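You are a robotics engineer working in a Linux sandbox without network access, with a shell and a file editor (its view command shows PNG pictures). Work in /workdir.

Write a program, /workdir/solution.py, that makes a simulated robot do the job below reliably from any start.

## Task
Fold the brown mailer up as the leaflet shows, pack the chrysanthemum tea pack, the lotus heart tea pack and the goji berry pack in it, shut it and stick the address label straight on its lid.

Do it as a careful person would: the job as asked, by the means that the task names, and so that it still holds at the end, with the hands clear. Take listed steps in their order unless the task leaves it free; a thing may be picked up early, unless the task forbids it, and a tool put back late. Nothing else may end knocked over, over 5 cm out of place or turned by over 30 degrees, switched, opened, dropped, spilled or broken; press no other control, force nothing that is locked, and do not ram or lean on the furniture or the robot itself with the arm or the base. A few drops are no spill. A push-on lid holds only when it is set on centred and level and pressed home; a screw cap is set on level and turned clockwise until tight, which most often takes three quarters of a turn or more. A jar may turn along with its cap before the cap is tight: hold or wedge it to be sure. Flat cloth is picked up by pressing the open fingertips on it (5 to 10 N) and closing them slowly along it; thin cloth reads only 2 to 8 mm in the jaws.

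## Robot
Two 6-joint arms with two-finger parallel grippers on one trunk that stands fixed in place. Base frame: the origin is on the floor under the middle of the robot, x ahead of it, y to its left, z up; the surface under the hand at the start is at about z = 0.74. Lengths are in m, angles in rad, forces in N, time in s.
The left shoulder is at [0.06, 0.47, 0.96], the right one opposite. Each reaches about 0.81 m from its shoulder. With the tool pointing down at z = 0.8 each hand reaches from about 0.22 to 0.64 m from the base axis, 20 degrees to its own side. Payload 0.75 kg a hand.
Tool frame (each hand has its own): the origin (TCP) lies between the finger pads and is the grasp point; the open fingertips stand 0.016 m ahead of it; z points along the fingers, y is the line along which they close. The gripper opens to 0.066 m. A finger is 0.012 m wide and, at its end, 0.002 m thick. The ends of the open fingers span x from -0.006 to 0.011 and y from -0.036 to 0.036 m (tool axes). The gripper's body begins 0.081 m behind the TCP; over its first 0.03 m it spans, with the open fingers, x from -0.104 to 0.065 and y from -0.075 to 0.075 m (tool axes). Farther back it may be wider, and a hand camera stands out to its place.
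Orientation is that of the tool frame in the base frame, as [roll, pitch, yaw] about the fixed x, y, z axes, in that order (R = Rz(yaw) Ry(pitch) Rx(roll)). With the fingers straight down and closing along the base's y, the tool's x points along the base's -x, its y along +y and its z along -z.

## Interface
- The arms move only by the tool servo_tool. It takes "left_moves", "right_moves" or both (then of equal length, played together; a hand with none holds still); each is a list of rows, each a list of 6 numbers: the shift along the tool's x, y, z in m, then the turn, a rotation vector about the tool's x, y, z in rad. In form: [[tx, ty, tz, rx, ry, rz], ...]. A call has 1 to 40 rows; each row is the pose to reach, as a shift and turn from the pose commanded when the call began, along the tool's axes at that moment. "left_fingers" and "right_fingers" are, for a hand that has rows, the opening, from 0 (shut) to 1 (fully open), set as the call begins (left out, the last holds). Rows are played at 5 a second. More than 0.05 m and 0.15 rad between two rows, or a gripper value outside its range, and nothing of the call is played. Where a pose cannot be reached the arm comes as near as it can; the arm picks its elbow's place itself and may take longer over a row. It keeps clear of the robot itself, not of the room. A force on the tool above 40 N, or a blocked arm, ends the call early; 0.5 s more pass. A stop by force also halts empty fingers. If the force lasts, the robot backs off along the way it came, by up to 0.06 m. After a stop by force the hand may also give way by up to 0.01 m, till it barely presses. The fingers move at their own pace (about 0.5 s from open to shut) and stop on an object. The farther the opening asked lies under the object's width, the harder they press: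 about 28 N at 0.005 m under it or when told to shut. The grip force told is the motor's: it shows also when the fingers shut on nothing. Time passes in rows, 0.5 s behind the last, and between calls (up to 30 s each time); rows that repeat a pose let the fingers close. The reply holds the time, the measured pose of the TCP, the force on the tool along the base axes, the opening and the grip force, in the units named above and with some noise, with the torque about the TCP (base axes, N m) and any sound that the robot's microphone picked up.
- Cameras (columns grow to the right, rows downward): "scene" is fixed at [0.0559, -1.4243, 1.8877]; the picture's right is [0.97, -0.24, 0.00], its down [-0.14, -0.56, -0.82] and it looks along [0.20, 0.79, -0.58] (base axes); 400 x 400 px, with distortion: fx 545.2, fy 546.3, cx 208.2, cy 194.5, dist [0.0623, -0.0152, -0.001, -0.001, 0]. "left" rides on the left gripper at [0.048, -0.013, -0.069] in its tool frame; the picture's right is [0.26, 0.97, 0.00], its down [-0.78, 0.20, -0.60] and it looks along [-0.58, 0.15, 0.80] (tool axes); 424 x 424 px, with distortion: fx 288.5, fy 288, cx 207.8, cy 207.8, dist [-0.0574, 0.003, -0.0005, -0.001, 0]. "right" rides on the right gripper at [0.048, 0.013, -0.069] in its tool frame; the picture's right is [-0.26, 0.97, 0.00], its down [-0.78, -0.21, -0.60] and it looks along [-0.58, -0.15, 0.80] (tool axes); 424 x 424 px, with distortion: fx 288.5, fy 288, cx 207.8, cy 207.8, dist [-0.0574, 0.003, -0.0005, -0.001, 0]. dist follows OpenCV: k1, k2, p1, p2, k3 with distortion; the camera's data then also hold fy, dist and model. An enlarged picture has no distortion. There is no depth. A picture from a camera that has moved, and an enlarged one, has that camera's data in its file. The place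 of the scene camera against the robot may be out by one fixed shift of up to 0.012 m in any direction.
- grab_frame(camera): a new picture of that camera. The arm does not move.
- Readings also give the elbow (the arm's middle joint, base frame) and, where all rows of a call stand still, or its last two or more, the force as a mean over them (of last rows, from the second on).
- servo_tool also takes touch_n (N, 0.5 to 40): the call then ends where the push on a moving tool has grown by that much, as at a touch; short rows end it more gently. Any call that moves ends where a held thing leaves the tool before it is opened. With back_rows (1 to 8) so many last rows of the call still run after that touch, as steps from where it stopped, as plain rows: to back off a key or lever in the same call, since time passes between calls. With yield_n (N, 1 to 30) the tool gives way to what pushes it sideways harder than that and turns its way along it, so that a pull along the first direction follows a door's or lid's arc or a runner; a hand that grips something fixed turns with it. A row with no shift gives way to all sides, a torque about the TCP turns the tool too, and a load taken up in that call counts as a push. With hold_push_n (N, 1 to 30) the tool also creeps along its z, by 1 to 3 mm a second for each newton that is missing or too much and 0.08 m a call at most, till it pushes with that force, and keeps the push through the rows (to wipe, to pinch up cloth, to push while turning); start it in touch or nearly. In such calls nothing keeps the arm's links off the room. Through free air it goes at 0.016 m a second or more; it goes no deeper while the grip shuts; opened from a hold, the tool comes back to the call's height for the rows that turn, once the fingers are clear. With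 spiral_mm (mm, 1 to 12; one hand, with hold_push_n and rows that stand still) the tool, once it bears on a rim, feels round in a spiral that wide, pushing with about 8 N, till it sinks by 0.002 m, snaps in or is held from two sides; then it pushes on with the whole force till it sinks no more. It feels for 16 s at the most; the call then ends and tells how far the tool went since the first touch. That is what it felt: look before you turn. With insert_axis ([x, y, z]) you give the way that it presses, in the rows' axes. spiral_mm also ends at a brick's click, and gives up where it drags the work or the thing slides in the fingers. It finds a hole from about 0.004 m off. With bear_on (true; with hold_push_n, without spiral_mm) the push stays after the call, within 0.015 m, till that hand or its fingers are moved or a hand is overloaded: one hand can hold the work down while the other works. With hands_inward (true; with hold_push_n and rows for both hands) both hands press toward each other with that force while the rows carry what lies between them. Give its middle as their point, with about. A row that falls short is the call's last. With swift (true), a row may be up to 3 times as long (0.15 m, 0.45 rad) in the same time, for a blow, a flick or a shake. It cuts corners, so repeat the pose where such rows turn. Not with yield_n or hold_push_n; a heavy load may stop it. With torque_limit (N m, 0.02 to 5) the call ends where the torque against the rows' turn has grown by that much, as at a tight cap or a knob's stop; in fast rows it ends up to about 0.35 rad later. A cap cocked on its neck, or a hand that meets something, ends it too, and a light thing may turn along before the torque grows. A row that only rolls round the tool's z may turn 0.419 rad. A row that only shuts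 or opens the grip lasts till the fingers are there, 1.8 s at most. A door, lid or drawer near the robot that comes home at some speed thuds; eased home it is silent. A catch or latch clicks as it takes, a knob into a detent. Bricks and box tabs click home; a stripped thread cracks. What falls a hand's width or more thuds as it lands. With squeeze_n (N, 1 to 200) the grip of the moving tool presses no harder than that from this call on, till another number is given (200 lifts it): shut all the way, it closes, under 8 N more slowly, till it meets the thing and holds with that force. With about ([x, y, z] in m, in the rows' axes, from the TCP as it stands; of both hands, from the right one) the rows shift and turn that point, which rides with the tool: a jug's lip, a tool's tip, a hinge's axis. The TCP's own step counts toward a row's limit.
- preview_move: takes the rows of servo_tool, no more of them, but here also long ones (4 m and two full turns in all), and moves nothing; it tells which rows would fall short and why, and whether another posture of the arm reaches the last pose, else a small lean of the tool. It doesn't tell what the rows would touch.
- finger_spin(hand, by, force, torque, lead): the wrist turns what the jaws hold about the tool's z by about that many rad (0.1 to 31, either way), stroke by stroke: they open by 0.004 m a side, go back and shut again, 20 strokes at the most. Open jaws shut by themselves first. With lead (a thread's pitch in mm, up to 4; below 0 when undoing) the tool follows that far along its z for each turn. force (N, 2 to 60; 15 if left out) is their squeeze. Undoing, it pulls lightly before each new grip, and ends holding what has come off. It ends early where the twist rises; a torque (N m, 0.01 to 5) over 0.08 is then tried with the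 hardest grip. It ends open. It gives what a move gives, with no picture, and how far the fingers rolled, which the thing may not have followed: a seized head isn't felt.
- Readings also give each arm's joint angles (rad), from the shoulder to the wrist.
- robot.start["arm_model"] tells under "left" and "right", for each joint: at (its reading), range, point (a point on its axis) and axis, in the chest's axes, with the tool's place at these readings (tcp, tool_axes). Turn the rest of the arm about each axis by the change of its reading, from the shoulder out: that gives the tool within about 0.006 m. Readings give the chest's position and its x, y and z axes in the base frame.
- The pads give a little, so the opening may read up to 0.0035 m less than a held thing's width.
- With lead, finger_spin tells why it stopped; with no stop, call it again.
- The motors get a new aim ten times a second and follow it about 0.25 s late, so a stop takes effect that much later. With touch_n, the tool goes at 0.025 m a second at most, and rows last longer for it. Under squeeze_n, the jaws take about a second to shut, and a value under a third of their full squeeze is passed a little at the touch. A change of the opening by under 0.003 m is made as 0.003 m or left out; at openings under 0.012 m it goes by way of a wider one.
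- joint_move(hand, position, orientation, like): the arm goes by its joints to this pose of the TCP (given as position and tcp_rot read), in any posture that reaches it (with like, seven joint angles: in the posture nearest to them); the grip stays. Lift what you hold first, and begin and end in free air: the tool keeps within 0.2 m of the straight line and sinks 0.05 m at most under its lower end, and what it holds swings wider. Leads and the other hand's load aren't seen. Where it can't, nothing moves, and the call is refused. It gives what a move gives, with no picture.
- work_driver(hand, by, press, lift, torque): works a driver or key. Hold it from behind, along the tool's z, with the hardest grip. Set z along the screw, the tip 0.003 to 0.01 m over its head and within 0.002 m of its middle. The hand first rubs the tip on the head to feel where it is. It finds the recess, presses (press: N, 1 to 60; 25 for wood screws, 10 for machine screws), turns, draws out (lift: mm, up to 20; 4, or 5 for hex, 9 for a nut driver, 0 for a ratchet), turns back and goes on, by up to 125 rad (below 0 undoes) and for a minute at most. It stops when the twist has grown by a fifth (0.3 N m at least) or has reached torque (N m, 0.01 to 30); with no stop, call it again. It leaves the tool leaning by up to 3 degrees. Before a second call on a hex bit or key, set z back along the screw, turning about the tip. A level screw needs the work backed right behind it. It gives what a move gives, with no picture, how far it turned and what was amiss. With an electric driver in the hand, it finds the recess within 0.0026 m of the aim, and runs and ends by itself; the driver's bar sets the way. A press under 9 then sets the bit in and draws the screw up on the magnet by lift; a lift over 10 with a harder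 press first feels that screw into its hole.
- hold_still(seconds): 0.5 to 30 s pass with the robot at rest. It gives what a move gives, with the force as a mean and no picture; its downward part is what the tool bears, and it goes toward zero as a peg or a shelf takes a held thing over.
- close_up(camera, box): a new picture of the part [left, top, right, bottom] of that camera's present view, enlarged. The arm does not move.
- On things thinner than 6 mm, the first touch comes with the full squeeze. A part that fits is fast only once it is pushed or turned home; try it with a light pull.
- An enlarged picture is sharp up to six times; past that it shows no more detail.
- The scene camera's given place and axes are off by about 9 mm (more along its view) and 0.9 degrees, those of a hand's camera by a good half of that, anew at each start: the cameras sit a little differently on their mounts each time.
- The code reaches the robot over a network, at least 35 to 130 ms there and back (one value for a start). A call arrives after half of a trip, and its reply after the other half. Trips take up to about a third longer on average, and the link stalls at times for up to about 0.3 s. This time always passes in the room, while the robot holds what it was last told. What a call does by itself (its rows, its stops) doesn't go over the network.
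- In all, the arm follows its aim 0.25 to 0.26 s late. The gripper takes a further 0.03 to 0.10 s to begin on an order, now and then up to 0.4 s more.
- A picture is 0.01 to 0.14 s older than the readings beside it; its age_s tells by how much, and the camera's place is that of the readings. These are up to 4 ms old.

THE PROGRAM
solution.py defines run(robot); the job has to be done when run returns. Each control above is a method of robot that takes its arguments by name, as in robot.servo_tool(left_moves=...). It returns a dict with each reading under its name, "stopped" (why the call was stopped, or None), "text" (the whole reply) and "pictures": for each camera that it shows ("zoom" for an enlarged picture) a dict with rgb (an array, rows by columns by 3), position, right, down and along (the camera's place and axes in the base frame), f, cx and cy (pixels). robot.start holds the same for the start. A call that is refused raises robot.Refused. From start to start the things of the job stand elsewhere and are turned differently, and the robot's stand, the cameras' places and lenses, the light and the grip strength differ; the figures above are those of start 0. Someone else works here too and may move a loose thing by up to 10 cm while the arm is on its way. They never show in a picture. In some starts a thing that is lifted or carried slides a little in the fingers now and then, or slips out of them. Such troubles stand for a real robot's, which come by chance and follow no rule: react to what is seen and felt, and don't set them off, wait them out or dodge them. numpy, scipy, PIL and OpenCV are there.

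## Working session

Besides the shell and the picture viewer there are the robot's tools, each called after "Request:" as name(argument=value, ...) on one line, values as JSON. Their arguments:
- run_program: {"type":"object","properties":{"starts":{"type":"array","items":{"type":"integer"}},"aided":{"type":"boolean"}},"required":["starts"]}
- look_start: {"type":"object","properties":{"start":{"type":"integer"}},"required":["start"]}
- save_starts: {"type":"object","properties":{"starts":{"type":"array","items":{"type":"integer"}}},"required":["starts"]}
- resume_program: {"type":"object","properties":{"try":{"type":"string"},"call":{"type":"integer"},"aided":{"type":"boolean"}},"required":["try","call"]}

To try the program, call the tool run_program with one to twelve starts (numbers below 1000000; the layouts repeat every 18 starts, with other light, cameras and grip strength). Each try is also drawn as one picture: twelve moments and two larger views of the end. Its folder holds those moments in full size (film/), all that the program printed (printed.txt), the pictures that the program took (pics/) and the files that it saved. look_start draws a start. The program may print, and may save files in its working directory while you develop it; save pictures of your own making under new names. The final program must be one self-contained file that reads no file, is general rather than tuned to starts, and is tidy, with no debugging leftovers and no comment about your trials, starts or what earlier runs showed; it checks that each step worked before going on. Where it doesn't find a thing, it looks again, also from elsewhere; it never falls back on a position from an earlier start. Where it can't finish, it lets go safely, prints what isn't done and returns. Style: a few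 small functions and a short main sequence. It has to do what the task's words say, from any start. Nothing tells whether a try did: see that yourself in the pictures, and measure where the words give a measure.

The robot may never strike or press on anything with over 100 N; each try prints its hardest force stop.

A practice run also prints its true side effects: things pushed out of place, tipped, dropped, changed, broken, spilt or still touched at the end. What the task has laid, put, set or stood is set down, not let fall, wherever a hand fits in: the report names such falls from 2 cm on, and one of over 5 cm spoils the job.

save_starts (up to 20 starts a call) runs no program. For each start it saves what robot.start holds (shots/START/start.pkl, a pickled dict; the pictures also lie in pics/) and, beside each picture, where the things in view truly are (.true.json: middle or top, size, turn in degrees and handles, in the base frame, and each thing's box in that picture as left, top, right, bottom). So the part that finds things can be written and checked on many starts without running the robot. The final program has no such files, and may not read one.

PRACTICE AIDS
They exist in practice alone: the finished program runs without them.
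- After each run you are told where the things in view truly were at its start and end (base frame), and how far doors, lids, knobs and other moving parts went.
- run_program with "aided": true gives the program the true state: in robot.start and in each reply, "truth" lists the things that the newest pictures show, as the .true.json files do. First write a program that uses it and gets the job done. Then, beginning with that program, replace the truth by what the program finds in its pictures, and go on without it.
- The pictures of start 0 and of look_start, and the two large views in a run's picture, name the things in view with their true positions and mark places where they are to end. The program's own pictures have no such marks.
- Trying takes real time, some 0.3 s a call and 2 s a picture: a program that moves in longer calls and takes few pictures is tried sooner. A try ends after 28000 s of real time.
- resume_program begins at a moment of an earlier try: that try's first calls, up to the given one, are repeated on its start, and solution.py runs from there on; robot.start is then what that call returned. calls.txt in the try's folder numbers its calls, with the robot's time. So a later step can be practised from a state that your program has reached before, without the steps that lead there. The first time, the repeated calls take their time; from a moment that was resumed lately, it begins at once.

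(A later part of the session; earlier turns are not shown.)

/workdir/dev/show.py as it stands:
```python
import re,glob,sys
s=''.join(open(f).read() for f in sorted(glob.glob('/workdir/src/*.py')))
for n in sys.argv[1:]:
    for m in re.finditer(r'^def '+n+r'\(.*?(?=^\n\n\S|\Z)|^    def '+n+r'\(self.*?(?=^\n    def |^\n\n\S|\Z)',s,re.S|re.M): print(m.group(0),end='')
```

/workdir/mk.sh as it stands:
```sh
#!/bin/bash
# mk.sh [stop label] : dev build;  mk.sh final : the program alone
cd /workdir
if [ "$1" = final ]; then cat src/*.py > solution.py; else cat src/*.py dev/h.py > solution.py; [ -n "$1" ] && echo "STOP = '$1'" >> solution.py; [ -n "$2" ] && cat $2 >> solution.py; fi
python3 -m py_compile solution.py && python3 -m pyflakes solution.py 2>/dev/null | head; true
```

View /tmp/a.png

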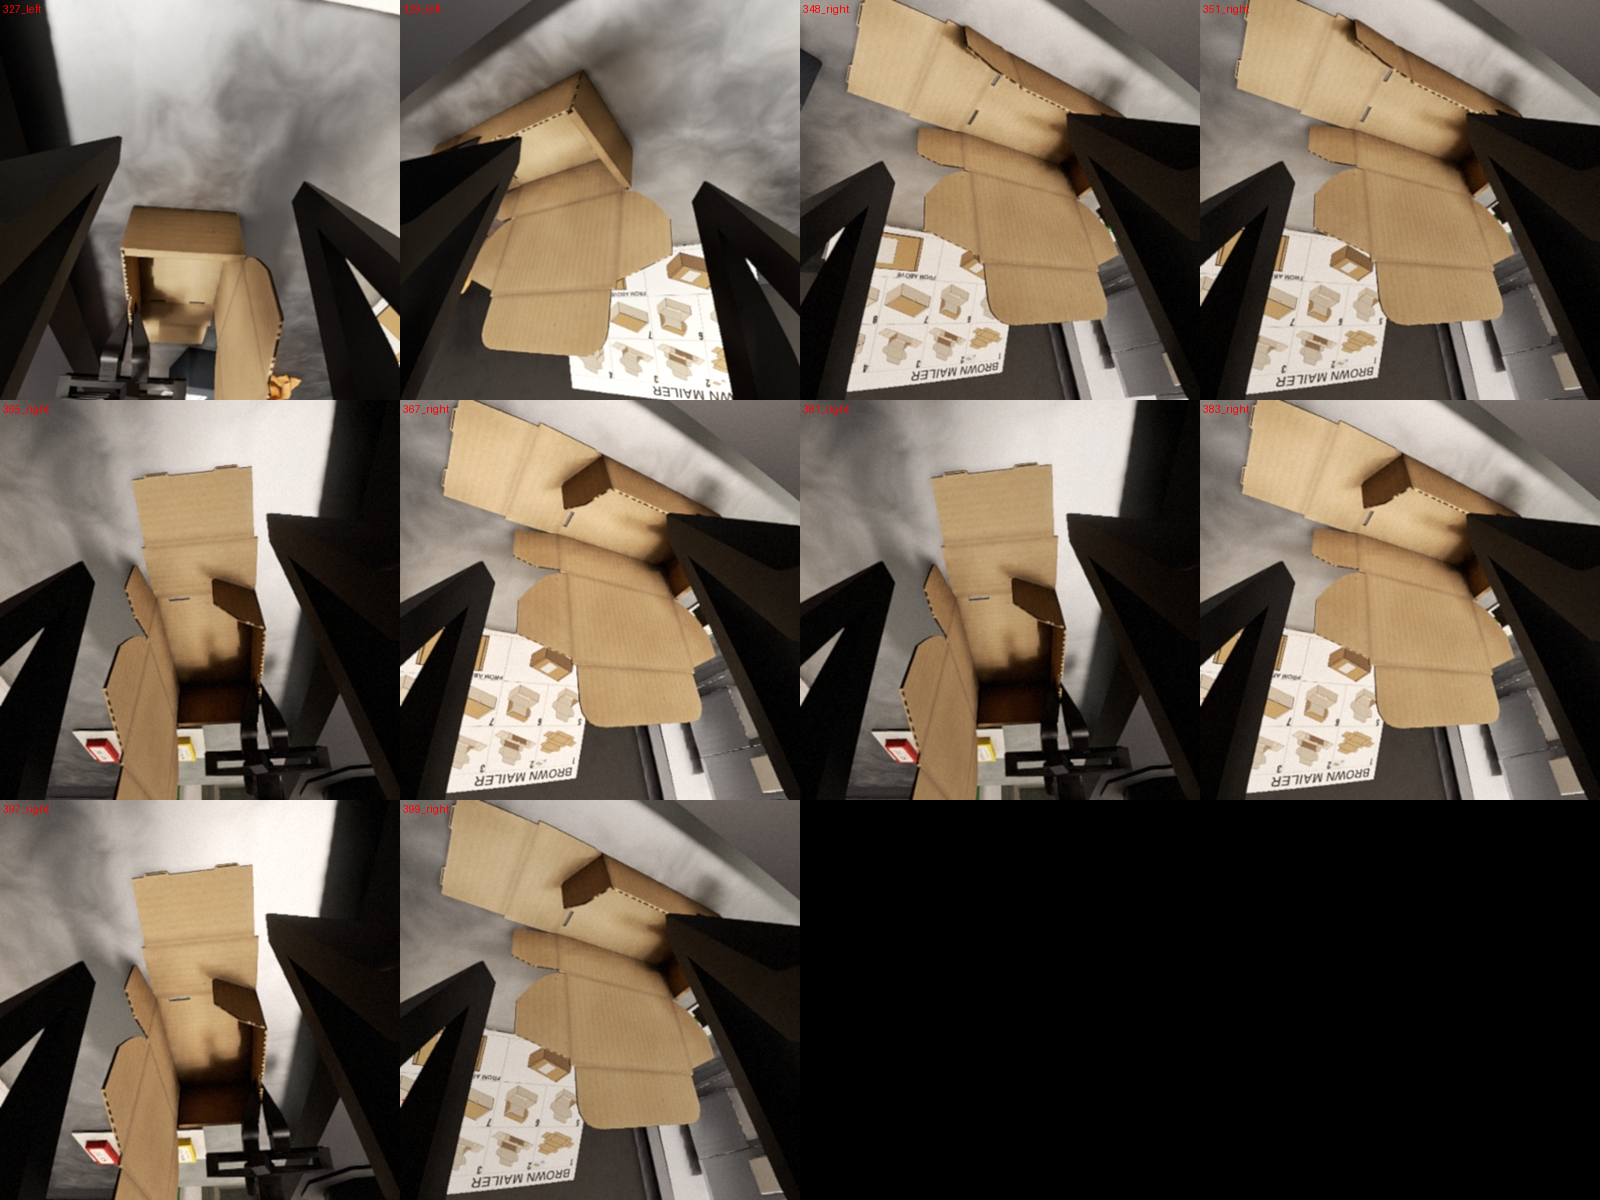

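View /tmp/b.png

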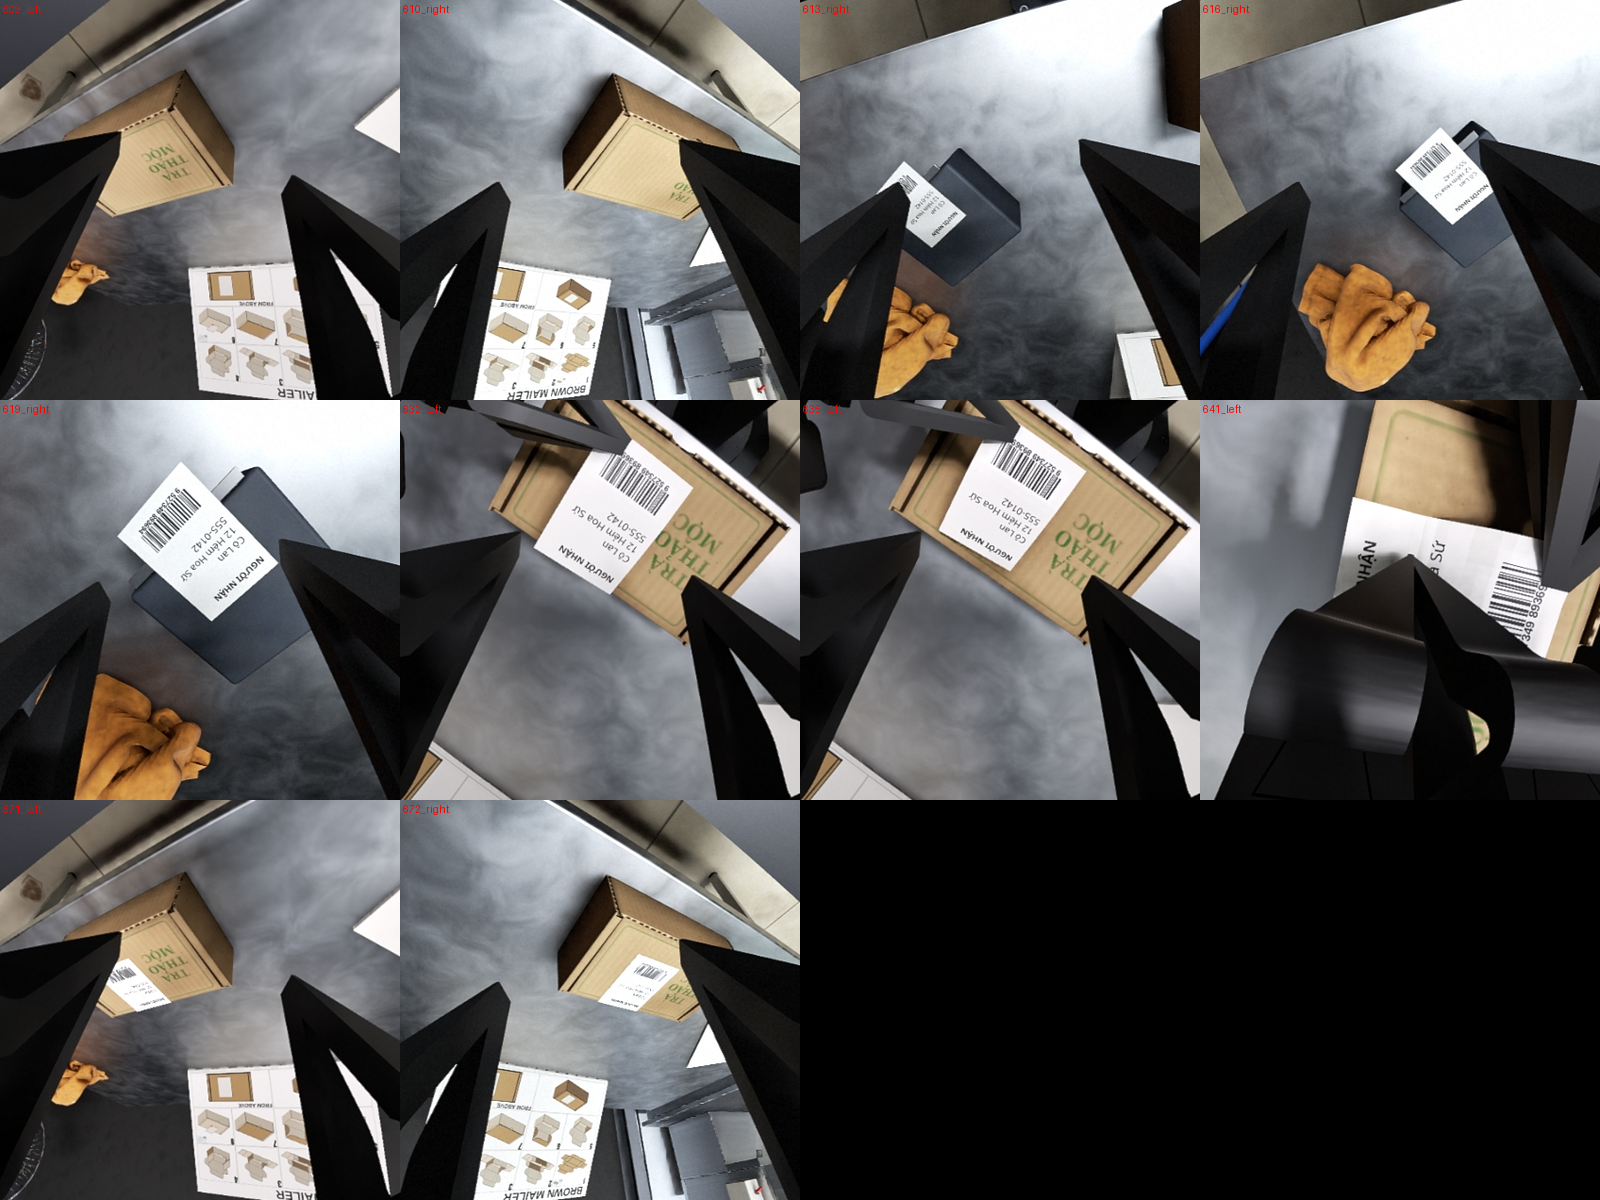

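```bash
cd /workdir && python3 dev/show.py fold_front_ear fold_back_ear on_front_wall; cat dev/h.py | head -150; cat lg.sh odd.sh; ./mk.sh
```

```text
def fold_front_ear(box, arm, top):
    """Pushes the ear in from behind, then takes ear and wall between the jaws to crease it."""
    wall, start = box['front'], min(0, box[f'{arm.name} front ear']) - 15

    def finger(angle, length, height, z, y, lean_u):
        place = spot({'front': wall, 'left front ear': angle}, 'left front ear', -59 - height, 95 + length, z)
        return arm.at(box.place, place, lean_u, 0.22, -90, TIP + y / 1000 * V)

    def on_wall(height, opening):
        return arm.at(box.place, spot({'front': wall}, 'front', -59 - height, 62), 0, 0.22, -90, TIP + opening / 2000 * V)

    arm.fly(finger(start, 44, 130, -2, 22, -0.12), opening=44)
    arm.go(finger(start, 44, 24, -2, 22, -0.12))
    arm.go(*[finger(*key, 22, -0.12) for key in ((0, 44, 24, -2), (30, 42, 22, -3), (60, 40, 24, -5), (100, 40, 28, -5))], step=0.01)
    box.rig.wait(2)
    arm.go(finger(70, 44, 40, -5, 22, -0.12), finger(50, 48, 90, -5, 22, -0.12))
    arm.go(finger(22, 44, 90, -3, -33, 0), finger(22, 44, 38, -3, -33, 0), opening=FULL_OPENING)
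    arm.go(*[finger(*key, -33, 0) for key in ((60, 42, 38, -5), (90, 40, 38, -5), (130, 40, 38, -4))], step=0.01)
    gap = 40 * np.sin(radians(top)) + 3
    arm.go(*[on_wall(38, gap)] * 3, opening=gap)
    box.rig.wait(4)
    arm.go(on_wall(38, 44), on_wall(110, 44), opening=FULL_OPENING)
def fold_back_ear(box, arm, top):
    """Pushes the ear in from behind, low down, with the hand leaning far out."""
    wall, start = box['back'], min(-5, box[f'{arm.name} back ear']) - 16
    away = arm.way_in(box.place, [0, 0.04, 0.06])

    def finger(angle, length, height):
        place = spot({'back': wall, 'left back ear': angle}, 'left back ear', 59 + height, 95 + length, -4)
        return arm.at(box.place, place, np.interp(angle, [-25, 30, 90, 155], [0, -0.1, -0.2, -0.45]),
                      np.interp(angle, [30, 90], [1.45, 1.1]), np.interp(angle, [60, 155], [0, 20]))

    arm.fly(shifted(finger(start, 46, 32), away + 0.06 * UP), opening=0)
    arm.go(shifted(finger(start, 46, 32), away), finger(start, 56, 44))
    arm.trim()
    arm.go(finger(start, 49, 28))
    arm.go(*[finger(*key) for key in ((0, 47, 28), (30, 45, 28), (60, 42, 28), (90, 42, 32), (120, 42, 36), (top, 42, 38))], step=0.01)
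    arm.crease(arm.way_in(box.place, folded({'back': wall, 'left back ear': top})['left back ear'][:3, 2]), 6)
    last = finger(70, 48, 60)
    arm.go(finger(120, 42, 40), finger(90, 42, 44), last, shifted(last, away + [-0.04, 0, 0.03]))
def on_front_wall(box, arm, z):
    return arm.at(box.place, [-59, 40, z], 0, 0.45, -90)


# ======== development harness (appended to the program) ========
import pickle, os, glob, traceback, inspect, time, builtins
np.set_printoptions(precision=1, suppress=True, linewidth=250)
class D:
    f = open('log.txt', 'w'); n = 0; truth = {}; stamp = {}; fix = np.eye(4); done = {}; count = {}; target = None; path = []; rig = None; box = None
    trace = open('trace.txt', 'w'); fmax = 0; looks = []
def say(*a): builtins.print(*a, file=D.f, flush=True)
def print(*a): say('!!', f'#{D.n}', *a)
def short(n): return ''.join(w[0] for w in n.split()).upper() if ' ' in n else n
TN = {'front wall': 'front', 'back wall': 'back', 'lid': 'lid', 'tuck flap': 'tuck'}
for a_ in ('left', 'right'): TN.update({f'{a_} {k}': f'{a_} {v}' for k, v in {'front ear': 'front ear', 'back ear': 'back ear', 'outer wall': 'outer', 'wall top': 'top', 'inner wall': 'inner', 'lid wing': 'wing'}.items()})
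def true_box():
    m = D.truth.get('brown mailer'); return m and D.fix @ on_table(*m['centre'][:2], m['yaw'] + 90)
def true_angles(since): return {TN[n[13:]]: t['now'] for n, t in D.truth.items() if 'now' in t and n[13:] in TN and D.stamp[n] >= since}
def rel(a, b): t = to_twist(inv(a) @ b); return f'[{t[0]*1000:.0f} {t[1]*1000:.0f} {degrees(t[5]):.0f}]'
def true_frame(name):
    for n, t in D.truth.items():
        if n.startswith(name): return D.fix @ pose(turn(UP, radians(t['yaw'])), t['centre'])
_call = Rig.call
def call(s, name, **k):
    if D.target: return s.reply
    D.rig = s; D.n += 1; r = _call(s, name, **k)
    if 'out of reach' in r.get('text', ''): say('  reach:', [l for l in r['text'].splitlines() if 'out of reach' in l][0][:230])
    for t in r.get('truth') or []: D.truth[t['name']] = t; D.stamp[t['name']] = D.n
    if 'left_position' in r and D.box is not None:
        who = [x.function for x in inspect.stack(0)[1:9] if x.function not in ('play', 'go', 'fly', '<lambda>', 'wrapped', 'skipping')][:2]; o = ''
        for a in s.arms:
            if f'{a.name}_moves' in k or name == 'hold_still' and a.push.any():
                o += f" {a.name[0]}{(apply(inv(D.box.place) @ a.actual(), TIP)*1000).round().astype(int)} F{a.reading('ft_force').round().astype(int)} w{a.opening():.0f}"
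        if o:
            b = true_box(); an = true_angles(D.n); old = getattr(D, 'an', {}); D.an = {**old, **an}; m = D.truth.get('brown mailer')
            if b is not None and D.stamp['brown mailer'] == D.n: o += ' box' + rel(D.box.place, b) + (f" tilt{m['tilt']:.0f}" if m['tilt'] else '')
            t = D.truth.get('address label')
            if t and b is not None and D.stamp['address label'] == D.n and 'label' in str(D.path[-1:]) and t['centre'][2] > 0.8:
                o += ' lab' + rel(b @ LABEL_ON_LID, true_frame('address') @ pose(turn(UP, np.pi / 2))) + f"z{t['centre'][2] * 1000 - 740:.0f}t{t['tilt']}"
            builtins.print(' '.join(f"{D.n} {'<'.join(who)}{o} {' '.join(f'{short(n)}={v:.0f}' for n, v in an.items() if abs(v - old.get(n, 0)) > 1.5)} {r.get('heard') or ''} {r.get('stopped') or ''}".split()), file=D.trace, flush=True)
        D.fmax = max(D.fmax, *[norm(a.reading('ft_force')) for a in s.arms])
    return r
Rig.call = call
def skipping(f):
    def skipping(s, *a, **k): return (s.place if isinstance(s, Mailer) else None) if D.target else f(s, *a, **k)
    return skipping
for c_, n_ in ((Rig, 'go'), (Rig, 'fly'), (Rig, 'play'), (Arm, 'bear'), (Arm, 'trim'), (Arm, 'crease')): setattr(c_, n_, skipping(getattr(c_, n_)))
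def freeze(v): return dict(arm=v.arm.name, camera=v.camera, lens=v.lens, rgb=v.rgb.astype(np.uint8), clear=v.clear.astype(bool), colours=[getattr(v.arm, k, None) for k in ('grey', 'brown', 'gain')], joints=v.joints)
_fit = Mailer.fit
def fit(s, views, *a, **k):
    D.views = views; r = _fit(s, views, *a, **k); D.quality = r[0]; return r
Mailer.fit = fit
_look = Mailer.look
def look(s, *arms, **k):
    if D.target: return s.place
    before = dict(place=s.place, angles=dict(s.angles), play=dict(s.play), guesses=k.get('guesses', {})); t0 = time.process_time()
    try: return _look(s, *arms, **k)
    finally:
        since = D.n - len(D.views) + 1; b = true_box(); T = true_angles(since)
        pickle.dump(dict(before, views=[freeze(v) for v in D.views], true=(b, T), fit=(s.place, s.angles), what=D.path[-1:]), open(f'look_{D.n:04d}.pkl', 'wb'))
        o = ' '.join(f"{short(n)}={v:.0f}" + (f'/{T[n]:.0f}' if n in T else '') for n, v in s.angles.items() if n in before['guesses'] or abs(v - T.get(n, v)) > 7)
        say(f"  #{D.n} q{D.quality:.2f} mv{rel(before['place'], s.place)} err{rel(b, s.place) if b is not None else ''} {o} F{D.fmax:.0f}" + (f' cpu{time.process_time()-t0:.0f}' if time.process_time() - t0 > 6 else '')); D.fmax = 0
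Mailer.look = look
def state():
    return dict(arms=[{k: v for k, v in a.__dict__.items() if k not in ('rig', 'other')} for a in D.rig.arms], box=D.box and {k: v for k, v in D.box.__dict__.items() if k not in ('rig', 'last_views')}, fix=D.fix, n=D.n, done=D.done, truth=D.truth, stamp=D.stamp, clock=D.rig.reply['clock'], pos=D.rig.reply['left_position'] + D.rig.reply['right_position'])
def restore(rig):
    S = copy.deepcopy(D.saved); D.rig = rig
    for a, d in zip(rig.arms, S['arms']): a.__dict__.update(d)
    if D.box is None: D.box = Mailer(rig, None)
    D.box.__dict__.update(S['box']); D.fix, D.n, D.truth, D.stamp = S['fix'], S['n'], S['truth'], S['stamp']
def stage(name):
    f = globals()[name]
    def wrapped(*a, **k):
        label = a[1] if name == 'achieve' else name
        if name == 'achieve' and D.path and D.path[-1][0].startswith('*'): return f(*a, **k)
        key = tuple(D.path) + (label,); D.count[key] = D.count.get(key, 0) + 1; D.path.append(('*' * (name == 'achieve') + label, D.count[key])); here = tuple(D.path)
        try:
            if D.target:
                if name == 'calibrate': restore(a[0]); return D.box
                if here == D.target: D.target = None; restore(D.rig)
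                elif here != D.target[:len(here)]: return D.done.get(here)
            if not D.target and D.box is not None and not any(p[0].startswith('*') for p in D.path[:-1]):
                if D.last != D.n and (MARKS is None or label in MARKS): D.rig.wait(0.5); D.last = D.n; pickle.dump(dict(state(), path=here), open(f'mark_{D.n:04d}.pkl', 'wb'))
                say(f"{'.' * (len(D.path) - 1)}{label} @{D.n} t{D.rig.reply['clock']:.0f}")
                if label == STOP: raise Trouble('dev stop')
            r = f(*a, **k)
            if name == 'calibrate':
                D.box = r; b = true_box()
                if b is not None: D.fix = r.place @ inv(b); say('cal', rel(b, r.place), 'at', r.place[:2, 3] * 1000, round(yaw_of(r.place)), *[(x.offsets * 1000).round().astype(int) for x in D.rig.arms])
                return r
            if name == 'survey_packs': say('  packs', *[rel(true_frame(n), t) for n, t in r.items() if true_frame(n) is not None])
            if name == 'survey_label' and true_frame('address') is not None: say('  label', r is not None and rel(true_frame('address') @ pose(turn(UP, np.pi / 2)), r))
            D.done[here] = r; return r
        finally: D.path.pop()
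    globals()[name] = wrapped
D.last = -1; STOP = None; MARKS = None
for n_ in 'calibrate survey_packs survey_label move_blank lift_lid fold_front fold_back fold_side unclamp carry_box fold_wings pack_teas shut stick_label achieve'.split():
    if n_ in globals(): stage(n_)
def keep_views(name):
    f = globals()[name]
    def wrapped(views, *a):
        r = f(views, *a); pickle.dump(dict(views=[freeze(v) for v in views], args=a, result=r, truth=D.truth, fix=D.fix), open(f'{name}_{D.n:04d}.pkl', 'wb')); return r
    globals()[name] = wrapped
for n_ in ('find_pack', 'find_label'): keep_views(n_)
_run = run
def run(robot):
    if robot.start['clock'] > 0:
        for p in sorted(glob.glob('/workdir/runs/*_start%s/mark_*.pkl' % os.getcwd().split('start')[-1].split('_')[0]), reverse=True):
            S = pickle.load(open(p, 'rb'))
            if 'path' in S and abs(S['clock'] - robot.start['clock']) < 0.3 and norm(np.array(S['pos']) - np.array(list(robot.start['left_position']) + list(robot.start['right_position']))) < 0.004:
                D.saved, D.target, D.done = S, S['path'], S['done']; D.last = S['n']; say('resume', p[14:], S['path'][-1]); break
        else: return say('no mark')
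    try: _run(robot)
    except Exception: say(traceback.format_exc())
    say('end t', D.rig.reply['clock'], 'calls', D.n)
_pib = packs_in_box
def packs_in_box(box, names):
    r = _pib(box, names); b = true_box()
    if not D.target: say('  inbox', {k[:4]: round(v) for k, v in r.items()}, 'true', *[n[:4] + rel(b, true_frame(n)) + f'z{true_frame(n)[2, 3] * 1000 - 740:.0f}' for n in names if true_frame(n) is not None and b is not None])
    return r
_prise = prise
def prise(*a):
    r = _prise(*a)
    if not D.target: say('  prise', 'held' if r else 'slip')
    return r
_search = search
def search(views, layer, pattern, frame, reach, swing):
    r = _search(views, layer, pattern, frame, reach, swing)
    if pattern[1] is label_pattern:
        pickle.dump(dict(views=[freeze(v) for v in views], frame=frame, result=r, truth=D.truth, fix=D.fix), open(f'label_{D.n:04d}.pkl', 'wb'))
        t = true_frame('address'); b = true_box(); say(f'  #{D.n} label c{r[1]:.2f} seen', rel(frame, r[0]), 'true', t is not None and rel(frame, t @ pose(turn(UP, np.pi / 2))) + f'z{t[2, 3] * 1000 - 740:.0f}')
    return r
_sight = Mailer.sight
def sight(s, arm):
    if D.target: return
    before = s.place; _sight(s, arm); b = true_box()
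    pickle.dump(dict(place=before, angles=dict(s.angles), views=[freeze(v) for v in D.views], fit=(s.place, s.angles)), open(f'sight_{D.n:04d}.pkl', 'wb'))
    t = to_twist(inv(before) @ s.place); say(f'  sight q{D.quality:.2f} {t[1] * 1000:.1f}')
Mailer.sight = sight
_twist = label_twist
def label_twist(view, frame):
    r = _twist(view, frame); t = true_frame('address')
    lab = t is not None and rel(frame, t @ pose(turn(UP, np.pi / 2)))
    pickle.dump(dict(view=freeze(view), goal=frame, lab=lab), open(f'tw_{D.n:04d}.pkl', 'wb')); say(f'  #{D.n} twist {r:.0f} true', lab)
    return r
#!/bin/bash
# lg.sh RUN [from-pattern] : compact logs; plain looks are dropped unless odd
for d in /workdir/runs/$1_start*; do echo "== ${d##*start}"; python3 - $d/log.txt "$2" <<'P'
import sys,re
L=open(sys.argv[1]).read().splitlines(); on=not sys.argv[2]; out=''
for l in L:
    if sys.argv[2] and re.search(sys.argv[2],l): on=True
    if not on and not l.startswith('!!'): continue
    if re.match(r'\w+ @',l) or l.startswith('cal '): continue
    m=re.match(r'  #(\d+) q(\S+) mv\[(.*?)\] err(?:\[(.*?)\])? (.*) F(\d+)(.*)',l)
    if m:
        n,q,mv,er,a,F,c=m.groups(); big=lambda s,k:s and max(abs(int(x)) for x in s.split())>k
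        t=(f' q{q}' if float(q)<.2 else '')+(f' mv[{mv}]' if big(mv,9) else '')+(f' err[{er}]' if big(er,3) else '')+(' '+a if a else '')+(f' F{F}' if int(F)>33 else '')+c
        if t: out+=f' #{n}{t};'
    elif l.startswith('  '): out+=l[1:]
    else: out+='\n'+re.sub(r' t\d+$','',l).replace(' the ',' ').replace(' (the readings are from after stop); commanded pose is now measured one','')[:200]
print(out.strip().replace('-0','0'))
P
done
#!/bin/bash
# odd.sh RUN : only stages with retries, troubles or big errors
python3 - "$1" <<'P'
import sys,re,glob
for d in sorted(glob.glob(f'/workdir/runs/{sys.argv[1]}_start*')):
    L=open(d+'/log.txt').read().splitlines(); st=[]; 
    for l in L:
        if re.match(r'\.*[\w ]+ @\d+ t',l): st.append([l,[]])
        elif st: st[-1][1].append(l)
    o=[]
    for i,(h,b) in enumerate(st):
        n=int(re.search(r'@(\d+)',h)[1]); m=int(re.search(r'@(\d+)',st[i+1][0])[1]) if i+1<len(st) else n
        st[i].append(m-n)
    yield_=None
    globals().setdefault('ALL',[]).append((d,st))
import statistics as S,collections as C
med=C.defaultdict(list)
for d,st in ALL:
    for h,b,k in st: med[h.split(' @')[0]].append(k)
for d,st in ALL:
    print('==',d.split('start')[-1], *[l.split('true')[-1] for h,b,k in st for l in b if 'inbox' in l and 'goji' in l][-1:], *[l.split('label')[-1] for l in st[-1][1] if ' label c' in l][-1:])
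    for h,b,k in st:
        t=' '.join(b); big=[1 for e in re.findall(r'err\[(.*?)\]',t) if max(abs(int(x)) for x in e.split())>4]+[1 for e in re.findall(r'mv\[(.*?)\]',t) if max(abs(int(x)) for x in e.split())>20]+[1 for f in re.findall(r' F(\d+)',t) if int(f)>35]
        if k>S.median(med[h.split(' @')[0]])+7 or '!!' in t or big or 'slip' in t or 'reach' in t or 'Traceback' in t:
            print('  ',h.split(' t')[0] if 0 else re.sub(r' t\d+$','',h),f'(+{k-S.median(med[h.split(" @")[0]]):.0f})',re.sub(r' +',' ',t).replace('-0','0')[:520])
P
```

Request:
run_program(starts=[312,322,318], aided=true)

```text
start 312: the program ran to its end; ended at 1200 s after 741 calls; force stops 0; side effects: goji berry pack was let fall 2 cm into its place; picture: runs/100_start312/film.png
truly, at the start (base frame, m): brown mailer middle [0.312, 0.101, 0.741], turned -96.0 degrees; chrysanthemum tea pack middle [0.397, 0.464, 0.756], turned -88.0 degrees; brown mailer inside top [0.316, 0.1, 0.743], turned -96.0 degrees; lotus heart tea pack middle [0.485, 0.462, 0.756], turned -95.0 degrees; goji berry pack middle [0.573, 0.46, 0.756], turned -89.0 degrees; address label middle [0.339, -0.233, 0.815], turned -108.0 degrees; brown mailer front wall middle [0.221, 0.11, 0.741], turned to 0.0 degrees (shut 90.0, open 0.0); brown mailer right outer wall middle [0.299, -0.03, 0.741], turned to 0.0 degrees (shut 90.0, open 0.0); brown mailer right front ear middle [0.21, -0.011, 0.741], turned to -0.0 degrees (shut 90.0, open 0.0); brown mailer right wall top middle [0.295, -0.065, 0.741], turned to -0.0 degrees (shut 90.0, open 0.0); brown mailer back wall middle [0.403, 0.091, 0.741], turned to -0.0 degrees (shut 90.0, open 0.0); brown mailer right back ear middle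 [0.389, -0.029, 0.741], turned to 0.0 degrees (shut 90.0, open 0.0); brown mailer right inner wall middle [0.292, -0.101, 0.741], turned to -0.0 degrees (shut 90.0, open 0.0); brown mailer left outer wall middle [0.325, 0.231, 0.741], turned to 0.0 degrees (shut 90.0, open 0.0); brown mailer left front ear middle [0.234, 0.23, 0.741], turned to -0.0 degrees (shut 90.0, open 0.0); brown mailer left back ear middle [0.414, 0.212, 0.741], turned to 0.0 degrees (shut 90.0, open 0.0)
truly, at the end (base frame, m): address label middle [0.315, 0.056, 0.806], turned -88.0 degrees; brown mailer left wall top middle [0.315, 0.168, 0.806], turned to 90.6 degrees (shut 90.0, open 0.0); brown mailer right wall top middle [0.319, -0.022, 0.806], turned to 92.3 degrees (shut 90.0, open 0.0); brown mailer left lid wing middle [0.316, 0.16, 0.78], turned to 90.4 degrees (shut 90.0, open 0.0); brown mailer left outer wall middle [0.315, 0.172, 0.774], turned to 89.6 degrees (shut 90.0, open 0.0); brown mailer left inner wall middle [0.315, 0.164, 0.774], turned to 88.8 degrees (shut 90.0, open 0.0); brown mailer right outer wall middle [0.319, -0.025, 0.774], turned to 89.6 degrees (shut 90.0, open 0.0); brown mailer right lid wing middle [0.32, -0.013, 0.78], turned to 92.5 degrees (shut 90.0, open 0.0); brown mailer right inner wall middle [0.319, -0.018, 0.774], turned to 87.1 degrees (shut 90.0, open 0.0); brown mailer lid middle [0.318, 0.073, 0.804], turned to 91.3 degrees (shut 90.0, open 0.0); brown mailer front wall middle [0.258, 0.072, 0.774], turned to 89.3 degrees (shut 90.0, open 0.0); brown mailer tuck flap middle [0.261, 0.072, 0.773], turned to 88.3 degrees (shut 90.0, open 0.0); label feeder middle [0.381, -0.239, 0.777], turned -105.0 degrees; brown mailer back wall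 middle [0.376, 0.074, 0.774], turned to 91.0 degrees (shut 90.0, open 0.0); tea board middle [0.485, 0.462, 0.744], turned -91.0 degrees
truly, parts that move: brown mailer front wall turns from 90 (shut) to 0 (open) degrees: 0 at the start, 0 to 143.1 on the way, 89.3 at the end; brown mailer right outer wall turns from 90 (shut) to 0 (open) degrees: 0 at the start, 0 to 90.4 on the way, 89.6 at the end; brown mailer right front ear turns from 90 (shut) to 0 (open) degrees: -0 at the start, -18 to 154.6 on the way, 89.5 at the end; brown mailer right wall top turns from 90 (shut) to 0 (open) degrees: -0 at the start, -0.3 to 99.4 on the way, 92.3 at the end; brown mailer back wall turns from 90 (shut) to 0 (open) degrees: -0 at the start, -0 to 159 on the way, 91 at the end; brown mailer right back ear turns from 90 (shut) to 0 (open) degrees: 0 at the start, -66 to 163 on the way, 89.5 at the end; brown mailer right inner wall turns from 90 (shut) to 0 (open) degrees: -0 at the start, -0.2 to 108.2 on the way, 87.1 at the end; brown mailer left outer wall turns from 90 (shut) to 0 (open) degrees: 0 at the start, -0.2 to 90.4 on the way, 89.6 at the end

start 322: the program ran to its end; ended at 1143 s after 659 calls; force stops 0; side effects: none; picture: runs/100_start322/film.png
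truly, at the start (base frame, m): brown mailer middle [0.361, -0.053, 0.741], turned -77.0 degrees; chrysanthemum tea pack middle [0.546, 0.426, 0.756], turned 130.0 degrees; brown mailer inside top [0.365, -0.052, 0.743], turned -77.0 degrees; lotus heart tea pack middle [0.475, 0.374, 0.756], turned 123.0 degrees; goji berry pack middle [0.405, 0.322, 0.756], turned 129.0 degrees; address label middle [0.404, -0.399, 0.815], turned -58.0 degrees; tea board middle [0.475, 0.374, 0.744], turned 127.0 degrees; brown mailer front wall middle [0.272, -0.073, 0.741], turned to 0.0 degrees (shut 90.0, open 0.0); brown mailer back wall middle [0.45, -0.033, 0.741], turned to -0.0 degrees (shut 90.0, open 0.0); brown mailer right outer wall middle [0.39, -0.181, 0.741], turned to 0.0 degrees (shut 90.0, open 0.0); brown mailer right front ear middle [0.3, -0.191, 0.741], turned to -0.0 degrees (shut 90.0, open 0.0); brown mailer left outer wall middle [0.332, 0.075, 0.741], turned to 0.0 degrees (shut 90.0, open 0.0); brown mailer right back ear middle [0.476, -0.151, 0.741], turned to 0.0 degrees (shut 90.0, open 0.0); brown mailer right wall top middle [0.398, -0.216, 0.741], turned to -0.0 degrees (shut 90.0, open 0.0); brown mailer left front ear middle [0.246, 0.045, 0.741], turned to -0.0 degrees (shut 90.0, open 0.0); brown mailer left back ear middle [0.422, 0.085, 0.741], turned to 0.0 degrees (shut 90.0, open 0.0)
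truly, at the end (base frame, m): address label middle [0.33, -0.024, 0.806], turned -89.0 degrees; brown mailer right wall top middle [0.329, -0.099, 0.806], turned to 92.2 degrees (shut 90.0, open 0.0); brown mailer left wall top middle [0.33, 0.091, 0.806], turned to 90.5 degrees (shut 90.0, open 0.0); brown mailer right outer wall middle [0.329, -0.103, 0.774], turned to 89.6 degrees (shut 90.0, open 0.0); brown mailer right lid wing middle [0.33, -0.091, 0.78], turned to 90.2 degrees (shut 90.0, open 0.0); brown mailer left lid wing middle [0.331, 0.083, 0.78], turned to 89.1 degrees (shut 90.0, open 0.0); brown mailer left outer wall middle [0.33, 0.094, 0.774], turned to 89.6 degrees (shut 90.0, open 0.0); brown mailer right inner wall middle [0.329, -0.096, 0.774], turned to 87.2 degrees (shut 90.0, open 0.0); brown mailer left inner wall middle [0.33, 0.087, 0.774], turned to 88.8 degrees (shut 90.0, open 0.0); brown mailer lid middle [0.33, -0.004, 0.804], turned to 91.5 degrees (shut 90.0, open 0.0); brown mailer front wall middle [0.27, -0.004, 0.774], turned to 89.4 degrees (shut 90.0, open 0.0); brown mailer back wall middle [0.388, -0.005, 0.774], turned to 90.8 degrees (shut 90.0, open 0.0); label feeder middle [0.436, -0.373, 0.777], turned -59.0 degrees; tea board middle [0.475, 0.374, 0.744], turned 127.0 degrees
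truly, parts that move: brown mailer front wall turns from 90 (shut) to 0 (open) degrees: 0 at the start, 0 to 147.2 on the way, 89.4 at the end; brown mailer back wall turns from 90 (shut) to 0 (open) degrees: -0 at the start, -0 to 155.9 on the way, 90.8 at the end; brown mailer right outer wall turns from 90 (shut) to 0 (open) degrees: 0 at the start, 0 to 90.4 on the way, 89.6 at the end; brown mailer right front ear turns from 90 (shut) to 0 (open) degrees: -0 at the start, -28.1 to 154.9 on the way, 89.5 at the end; brown mailer left outer wall turns from 90 (shut) to 0 (open) degrees: 0 at the start, -0.1 to 90.4 on the way, 89.6 at the end; brown mailer right back ear turns from 90 (shut) to 0 (open) degrees: 0 at the start, -53.6 to 162.7 on the way, 89.5 at the end; brown mailer right wall top turns from 90 (shut) to 0 (open) degrees: -0 at the start, -0.1 to 99.3 on the way, 92.2 at the end; brown mailer left front ear turns from 90 (shut) to 0 (open) degrees: -0 at the start, -28.1 to 156.8 on the way, 89.5 at the end

start 318: the program ran to its end; ended at 1108 s after 639 calls; force stops 0; side effects: none; picture: runs/100_start318/film.png
truly, at the start (base frame, m): brown mailer middle [0.289, 0.011, 0.741], turned -76.0 degrees; chrysanthemum tea pack middle [0.418, 0.436, 0.756], turned -174.0 degrees; brown mailer inside top [0.292, 0.012, 0.743], turned -76.0 degrees; lotus heart tea pack middle [0.423, 0.348, 0.756], turned 179.0 degrees; goji berry pack middle [0.428, 0.26, 0.756], turned -175.0 degrees; address label middle [0.339, -0.48, 0.815], turned -81.0 degrees; brown mailer front wall middle [0.2, -0.012, 0.741], turned to -0.0 degrees (shut 90.0, open 0.0); brown mailer right outer wall middle [0.321, -0.116, 0.741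], turned to 0.0 degrees (shut 90.0, open 0.0); brown mailer back wall middle [0.377, 0.033, 0.741], turned to -0.0 degrees (shut 90.0, open 0.0); brown mailer right front ear middle [0.231, -0.129, 0.741], turned to -0.0 degrees (shut 90.0, open 0.0); tea board middle [0.423, 0.348, 0.744], turned -177.0 degrees; brown mailer right wall top middle [0.33, -0.151, 0.741], turned to -0.0 degrees (shut 90.0, open 0.0); brown mailer right back ear middle [0.406, -0.084, 0.741], turned to 0.0 degrees (shut 90.0, open 0.0); brown mailer left outer wall middle [0.256, 0.138, 0.741], turned to 0.0 degrees (shut 90.0, open 0.0); brown mailer right inner wall middle [0.338, -0.185, 0.741], turned to -0.0 degrees (shut 90.0, open 0.0); brown mailer left back ear middle [0.346, 0.151, 0.741], turned to 0.0 degrees (shut 90.0, open 0.0)
truly, at the end (base frame, m): address label middle [0.322, -0.027, 0.806], turned -88.0 degrees; brown mailer left wall top middle [0.318, 0.087, 0.807], turned to 90.1 degrees (shut 90.0, open 0.0); brown mailer right wall top middle [0.322, -0.103, 0.806], turned to 91.1 degrees (shut 90.0, open 0.0); brown mailer right outer wall middle [0.322, -0.107, 0.774], turned to 89.6 degrees (shut 90.0, open 0.0); brown mailer left lid wing middle [0.319, 0.079, 0.78], turned to 90.4 degrees (shut 90.0, open 0.0); brown mailer right lid wing middle [0.323, -0.094, 0.78], turned to 91.9 degrees (shut 90.0, open 0.0); brown mailer left outer wall middle [0.318, 0.09, 0.774], turned to 89.6 degrees (shut 90.0, open 0.0); brown mailer right inner wall middle [0.322, -0.1, 0.774], turned to 88.3 degrees (shut 90.0, open 0.0); brown mailer left inner wall middle [0.319, 0.083, 0.775], turned to 89.2 degrees (shut 90.0, open 0.0); brown mailer lid middle [0.321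, -0.008, 0.804], turned to 91.3 degrees (shut 90.0, open 0.0); brown mailer front wall middle [0.261, -0.009, 0.774], turned to 89.3 degrees (shut 90.0, open 0.0); brown mailer back wall middle [0.379, -0.007, 0.774], turned to 91.0 degrees (shut 90.0, open 0.0); tea board middle [0.423, 0.348, 0.744], turned -177.0 degrees; label feeder middle [0.379, -0.469, 0.777], turned -81.0 degrees
truly, parts that move: brown mailer front wall turns from 90 (shut) to 0 (open) degrees: -0 at the start, -0 to 147.8 on the way, 89.3 at the end; brown mailer right outer wall turns from 90 (shut) to 0 (open) degrees: 0 at the start, 0 to 90.4 on the way, 89.6 at the end; brown mailer back wall turns from 90 (shut) to 0 (open) degrees: -0 at the start, -0 to 156.9 on the way, 91 at the end; brown mailer right front ear turns from 90 (shut) to 0 (open) degrees: -0 at the start, -30.4 to 153.4 on the way, 89.5 at the end; brown mailer right wall top turns from 90 (shut) to 0 (open) degrees: -0 at the start, -0.1 to 99.3 on the way, 91.1 at the end; brown mailer right back ear turns from 90 (shut) to 0 (open) degrees: 0 at the start, -56.4 to 162 on the way, 89.5 at the end; brown mailer left outer wall turns from 90 (shut) to 0 (open) degrees: 0 at the start, -0.1 to 90.4 on the way, 89.6 at the end; brown mailer right inner wall turns from 90 (shut) to 0 (open) degrees: -0 at the start, -0 to 109.4 on the way, 88.3 at the end
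```

```bash
cd /workdir && cp /tmp/final099.py solution.py; ./lg.sh 100 'left front ear' | head -24 | cut -c1-330; grep -h "label c\|twist" runs/100_start322/log.txt; grep -n "fold_front_ear" runs/100_start312/trace.txt | cut -c1-170;  grep -n "fold_front_ear" runs/100_start322/trace.txt | cut -c1-170 | tail -11
```

```text
== 312
.fold left front ear @258 #281 LFE=90/91;
.set back wall @282 #294 back=80/78;
.fold left back ear @295 #311 back=81/79 LBE=92/92;
.lift left side @312 #325 back=85/83 LO=45;
.roll left side in @326 #338 back=89/87; #359 LFE=82/90 LO=88;
.press left side home @360
.draw mailer into place @374
.fold right front ear @389 #404 RFE=87/89;
.fold right back ear @405 #421 back=90/89 RBE=92/94;
.lift right side @422 #435 back=91/89 RO=46;
.roll right side in @436 #463 RO=87;
.press right side home @464
.draw mailer into place @473
.fold left wing @482 #503 LW=91;
.fold right wing @506 #527 RW=93;
.pack chrysanthemum pack @533 sight q0.34 0.1 inbox {'chry': -36} true chry[9 -38 179]z11
.pack lotus heart pack @561 sight q0.35 0.0 inbox {'chry': -51, 'lotu': 46} true chry[10 -52 -178]z11 lotu[11 47 176]z11
.pack goji berry pack @596 sight q0.35 0.6 inbox {'chry': -51, 'lotu': 46, 'goji': -4} true chry[10 -52 -178]z11 lotu[11 47 176]z11 goji[2 -5 0]z11
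.fold tuck flap @628 sight q0.20 0.1 #652 tuck=53/54;
.shut lid @653 #673 mv[-11 4 5] lid=90 tuck=86;
.stick label on @674 label [-2 0 2] #693 label c0.78 seen [0 6 0] true [-1 5 1]z112 #696 label c0.82 seen [0 0 2] true [-1 1 4]z101 #703 twist 1 true [1 2 0] #741 label c0.37 seen [-24 3 -6] true [-4 2 1]z66
end t 1200.2 calls 741
== 318
  #619 label c0.74 seen [1 8 -2] true [-0 8 -0]z110
  #622 label c0.78 seen [-1 0 -0] true [-0 0 3]z99
  #627 twist 4 true [3 0 1]
  #631 twist 1 true [3 1 1]
  #659 label c0.38 seen [-0 -0 -0] true [-2 1 1]z66
186:267 fold_front_ear<action l[-60 136 135] F[-5 3 0] w44 box[0 0 1]
187:268 fold_front_ear<action l[-56 134 30] F[ 1 -1 2] w44 box[0 0 1]
188:269 fold_front_ear<action l[ 1 96 33] F[-4 7 2] w44 box[0 0 1] back=86 LFE=108
189:270 wait<fold_front_ear r[-58 -39 34] F[ 0 0 16] w2 box[0 0 1] LFE=110
190:271 fold_front_ear<action l[ -7 129 95] F[ 4 -4 -2] w44 box[0 0 1] LFE=59
191:272 fold_front_ear<action l[-81 135 41] F[ 2 -2 3] w66 box[0 0 1]
192:273 fold_front_ear<action l[-59 74 41] F[-3 5 2] w66 box[0 0 1] LFE=133
193:274 fold_front_ear<action l[-51 62 40] F[-2 4 2] w22 box[0 0 1] LFE=157
194:275 wait<fold_front_ear r[-58 -39 34] F[ 1 0 16] w2 box[0 0 1]
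195:276 fold_front_ear<action l[-43 62 111] F[ 0 1 -4] w66 box[0 1 1] LFE=91
294:390 fold_front_ear<action r[ -57 -134 133] F[-3 -6 -1] w44 box[-0 -1 0]
295:391 fold_front_ear<action r[ -55 -136 28] F[0 2 2] w44 box[-0 -1 0]
296:392 fold_front_ear<action r[ 1 -97 30] F[ -5 -11 2] w44 box[-0 -1 0] RFE=107 RW=-4
297:393 wait<fold_front_ear l[-59 37 35] F[-1 -2 17] w2 box[-0 -1 0]
298:394 fold_front_ear<action r[ -6 -130 95] F[ 3 8 -1] w44 box[-0 -1 0] RFE=59 RW=-2
299:395 fold_front_ear<action r[ -80 -137 40] F[0 3 2] w66 box[-0 -1 0]
300:396 fold_front_ear<action r[-58 -75 39] F[ -3 -10 1] w66 box[-0 -1 0] RFE=131
301:397 fold_front_ear<action r[-50 -64 38] F[ -4 -10 1] w22 box[-0 -1 0] RFE=154
302:398 wait<fold_front_ear l[-59 37 35] F[ 0 -2 16] w2 box[-0 -1 0]
303:399 fold_front_ear<action r[-40 -63 112] F[ 0 -2 -3] w66 box[-0 -1 0] RFE=89
156:227 fold_front_ear<action l[-35 61 113] F[ 0 1 -3] w66 box[0 0 -0] LFE=89
250:336 fold_front_ear<action r[ -67 -131 135] F[-3 -3 1] w44 box[-1 1 0]
251:337 fold_front_ear<action r[ -62 -132 30] F[0 2 2] w44 box[-1 1 0]
252:338 fold_front_ear<action r[ 1 -97 33] F[-5 -8 1] w44 box[-1 2 0] RFE=104 RW=-3
253:339 wait<fold_front_ear l[-60 38 32] F[-2 2 10] w2 box[-1 2 0]
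254:340 fold_front_ear<action r[ -9 -130 96] F[ 2 4 -2] w44 box[-1 2 0] RFE=57 RW=-1
255:341 fold_front_ear<action r[ -83 -138 43] F[0 1 2] w66 box[-1 2 0]
256:342 fold_front_ear<action r[-58 -75 42] F[-3 -6 0] w66 box[-1 2 0] RFE=130
257:343 fold_front_ear<action r[-50 -62 40] F[-3 -6 1] w22 box[-1 2 0] RFE=155
258:344 wait<fold_front_ear l[-60 38 32] F[-1 2 13] w2 box[-1 2 0]
259:345 fold_front_ear<action r[-42 -62 112] F[ 1 0 -2] w66 box[-1 2 0] RFE=89Exception ignored on flushing sys.stdout:
BrokenPipeError: [Errno 32] Broken pipe
```

```bash
cd /workdir; ./mk.sh; echo "MARKS = ()" >> solution.py; grep -n "place_pack\|pick_pack" runs/100_start312/trace.txt | tail -16 | cut -c1-150; python3 dev/show.py Mailer | sed -n 15,95p
```

```text
448:578 grip<place_pack l[-5 29 16] F[ 1 -2 2] w49 box[-2 0 0]
449:579 place_pack<put l[-17 30 119] F[ 2 0 -4] w49 box[-2 0 0]
461:597 pick_pack<put l[217 408 99] F[-8 -1 -1] w66 box[-1 0 0]
462:600 pick_pack<put l[221 409 45] F[2 0 2] w66 box[-1 0 0]
463:601 trim<pick_pack l[220 410 43] F[-8 -1 0] w66 box[-1 0 0]
464:602 trim<pick_pack l[222 410 44] F[-7 -1 1] w66 box[-1 0 0]
465:605 pick_pack<put l[223 410 16] F[2 1 3] w66 box[-1 0 0]
466:606 grip<pick_pack l[221 409 13] F[-1 0 4] w44 box[-1 0 0]
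467:607 pick_pack<put l[222 410 108] F[ 0 0 -4] w44 box[-1 0 0]
468:608 place_pack<put l[-63 225 110] F[ 5 -3 -1] w44 box[-1 0 0]
469:609 place_pack<put l[-4 -3 60] F[ 1 -2 2] w44 box[-1 0 0]
470:610 trim<place_pack l[-4 -2 57] F[0 0 2] w44 box[-1 0 0]
471:611 trim<place_pack l[-5 -3 57] F[0 0 0] w44 box[-1 0 0]
472:612 place_pack<put l[-5 -4 35] F[ 1 -2 2] w44 box[-1 0 0]
473:613 grip<place_pack l[-5 -4 34] F[1 0 2] w49 box[-1 0 0]
474:614 place_pack<put l[-16 -2 119] F[ 0 1 -3] w49 box[-1 0 0]
```

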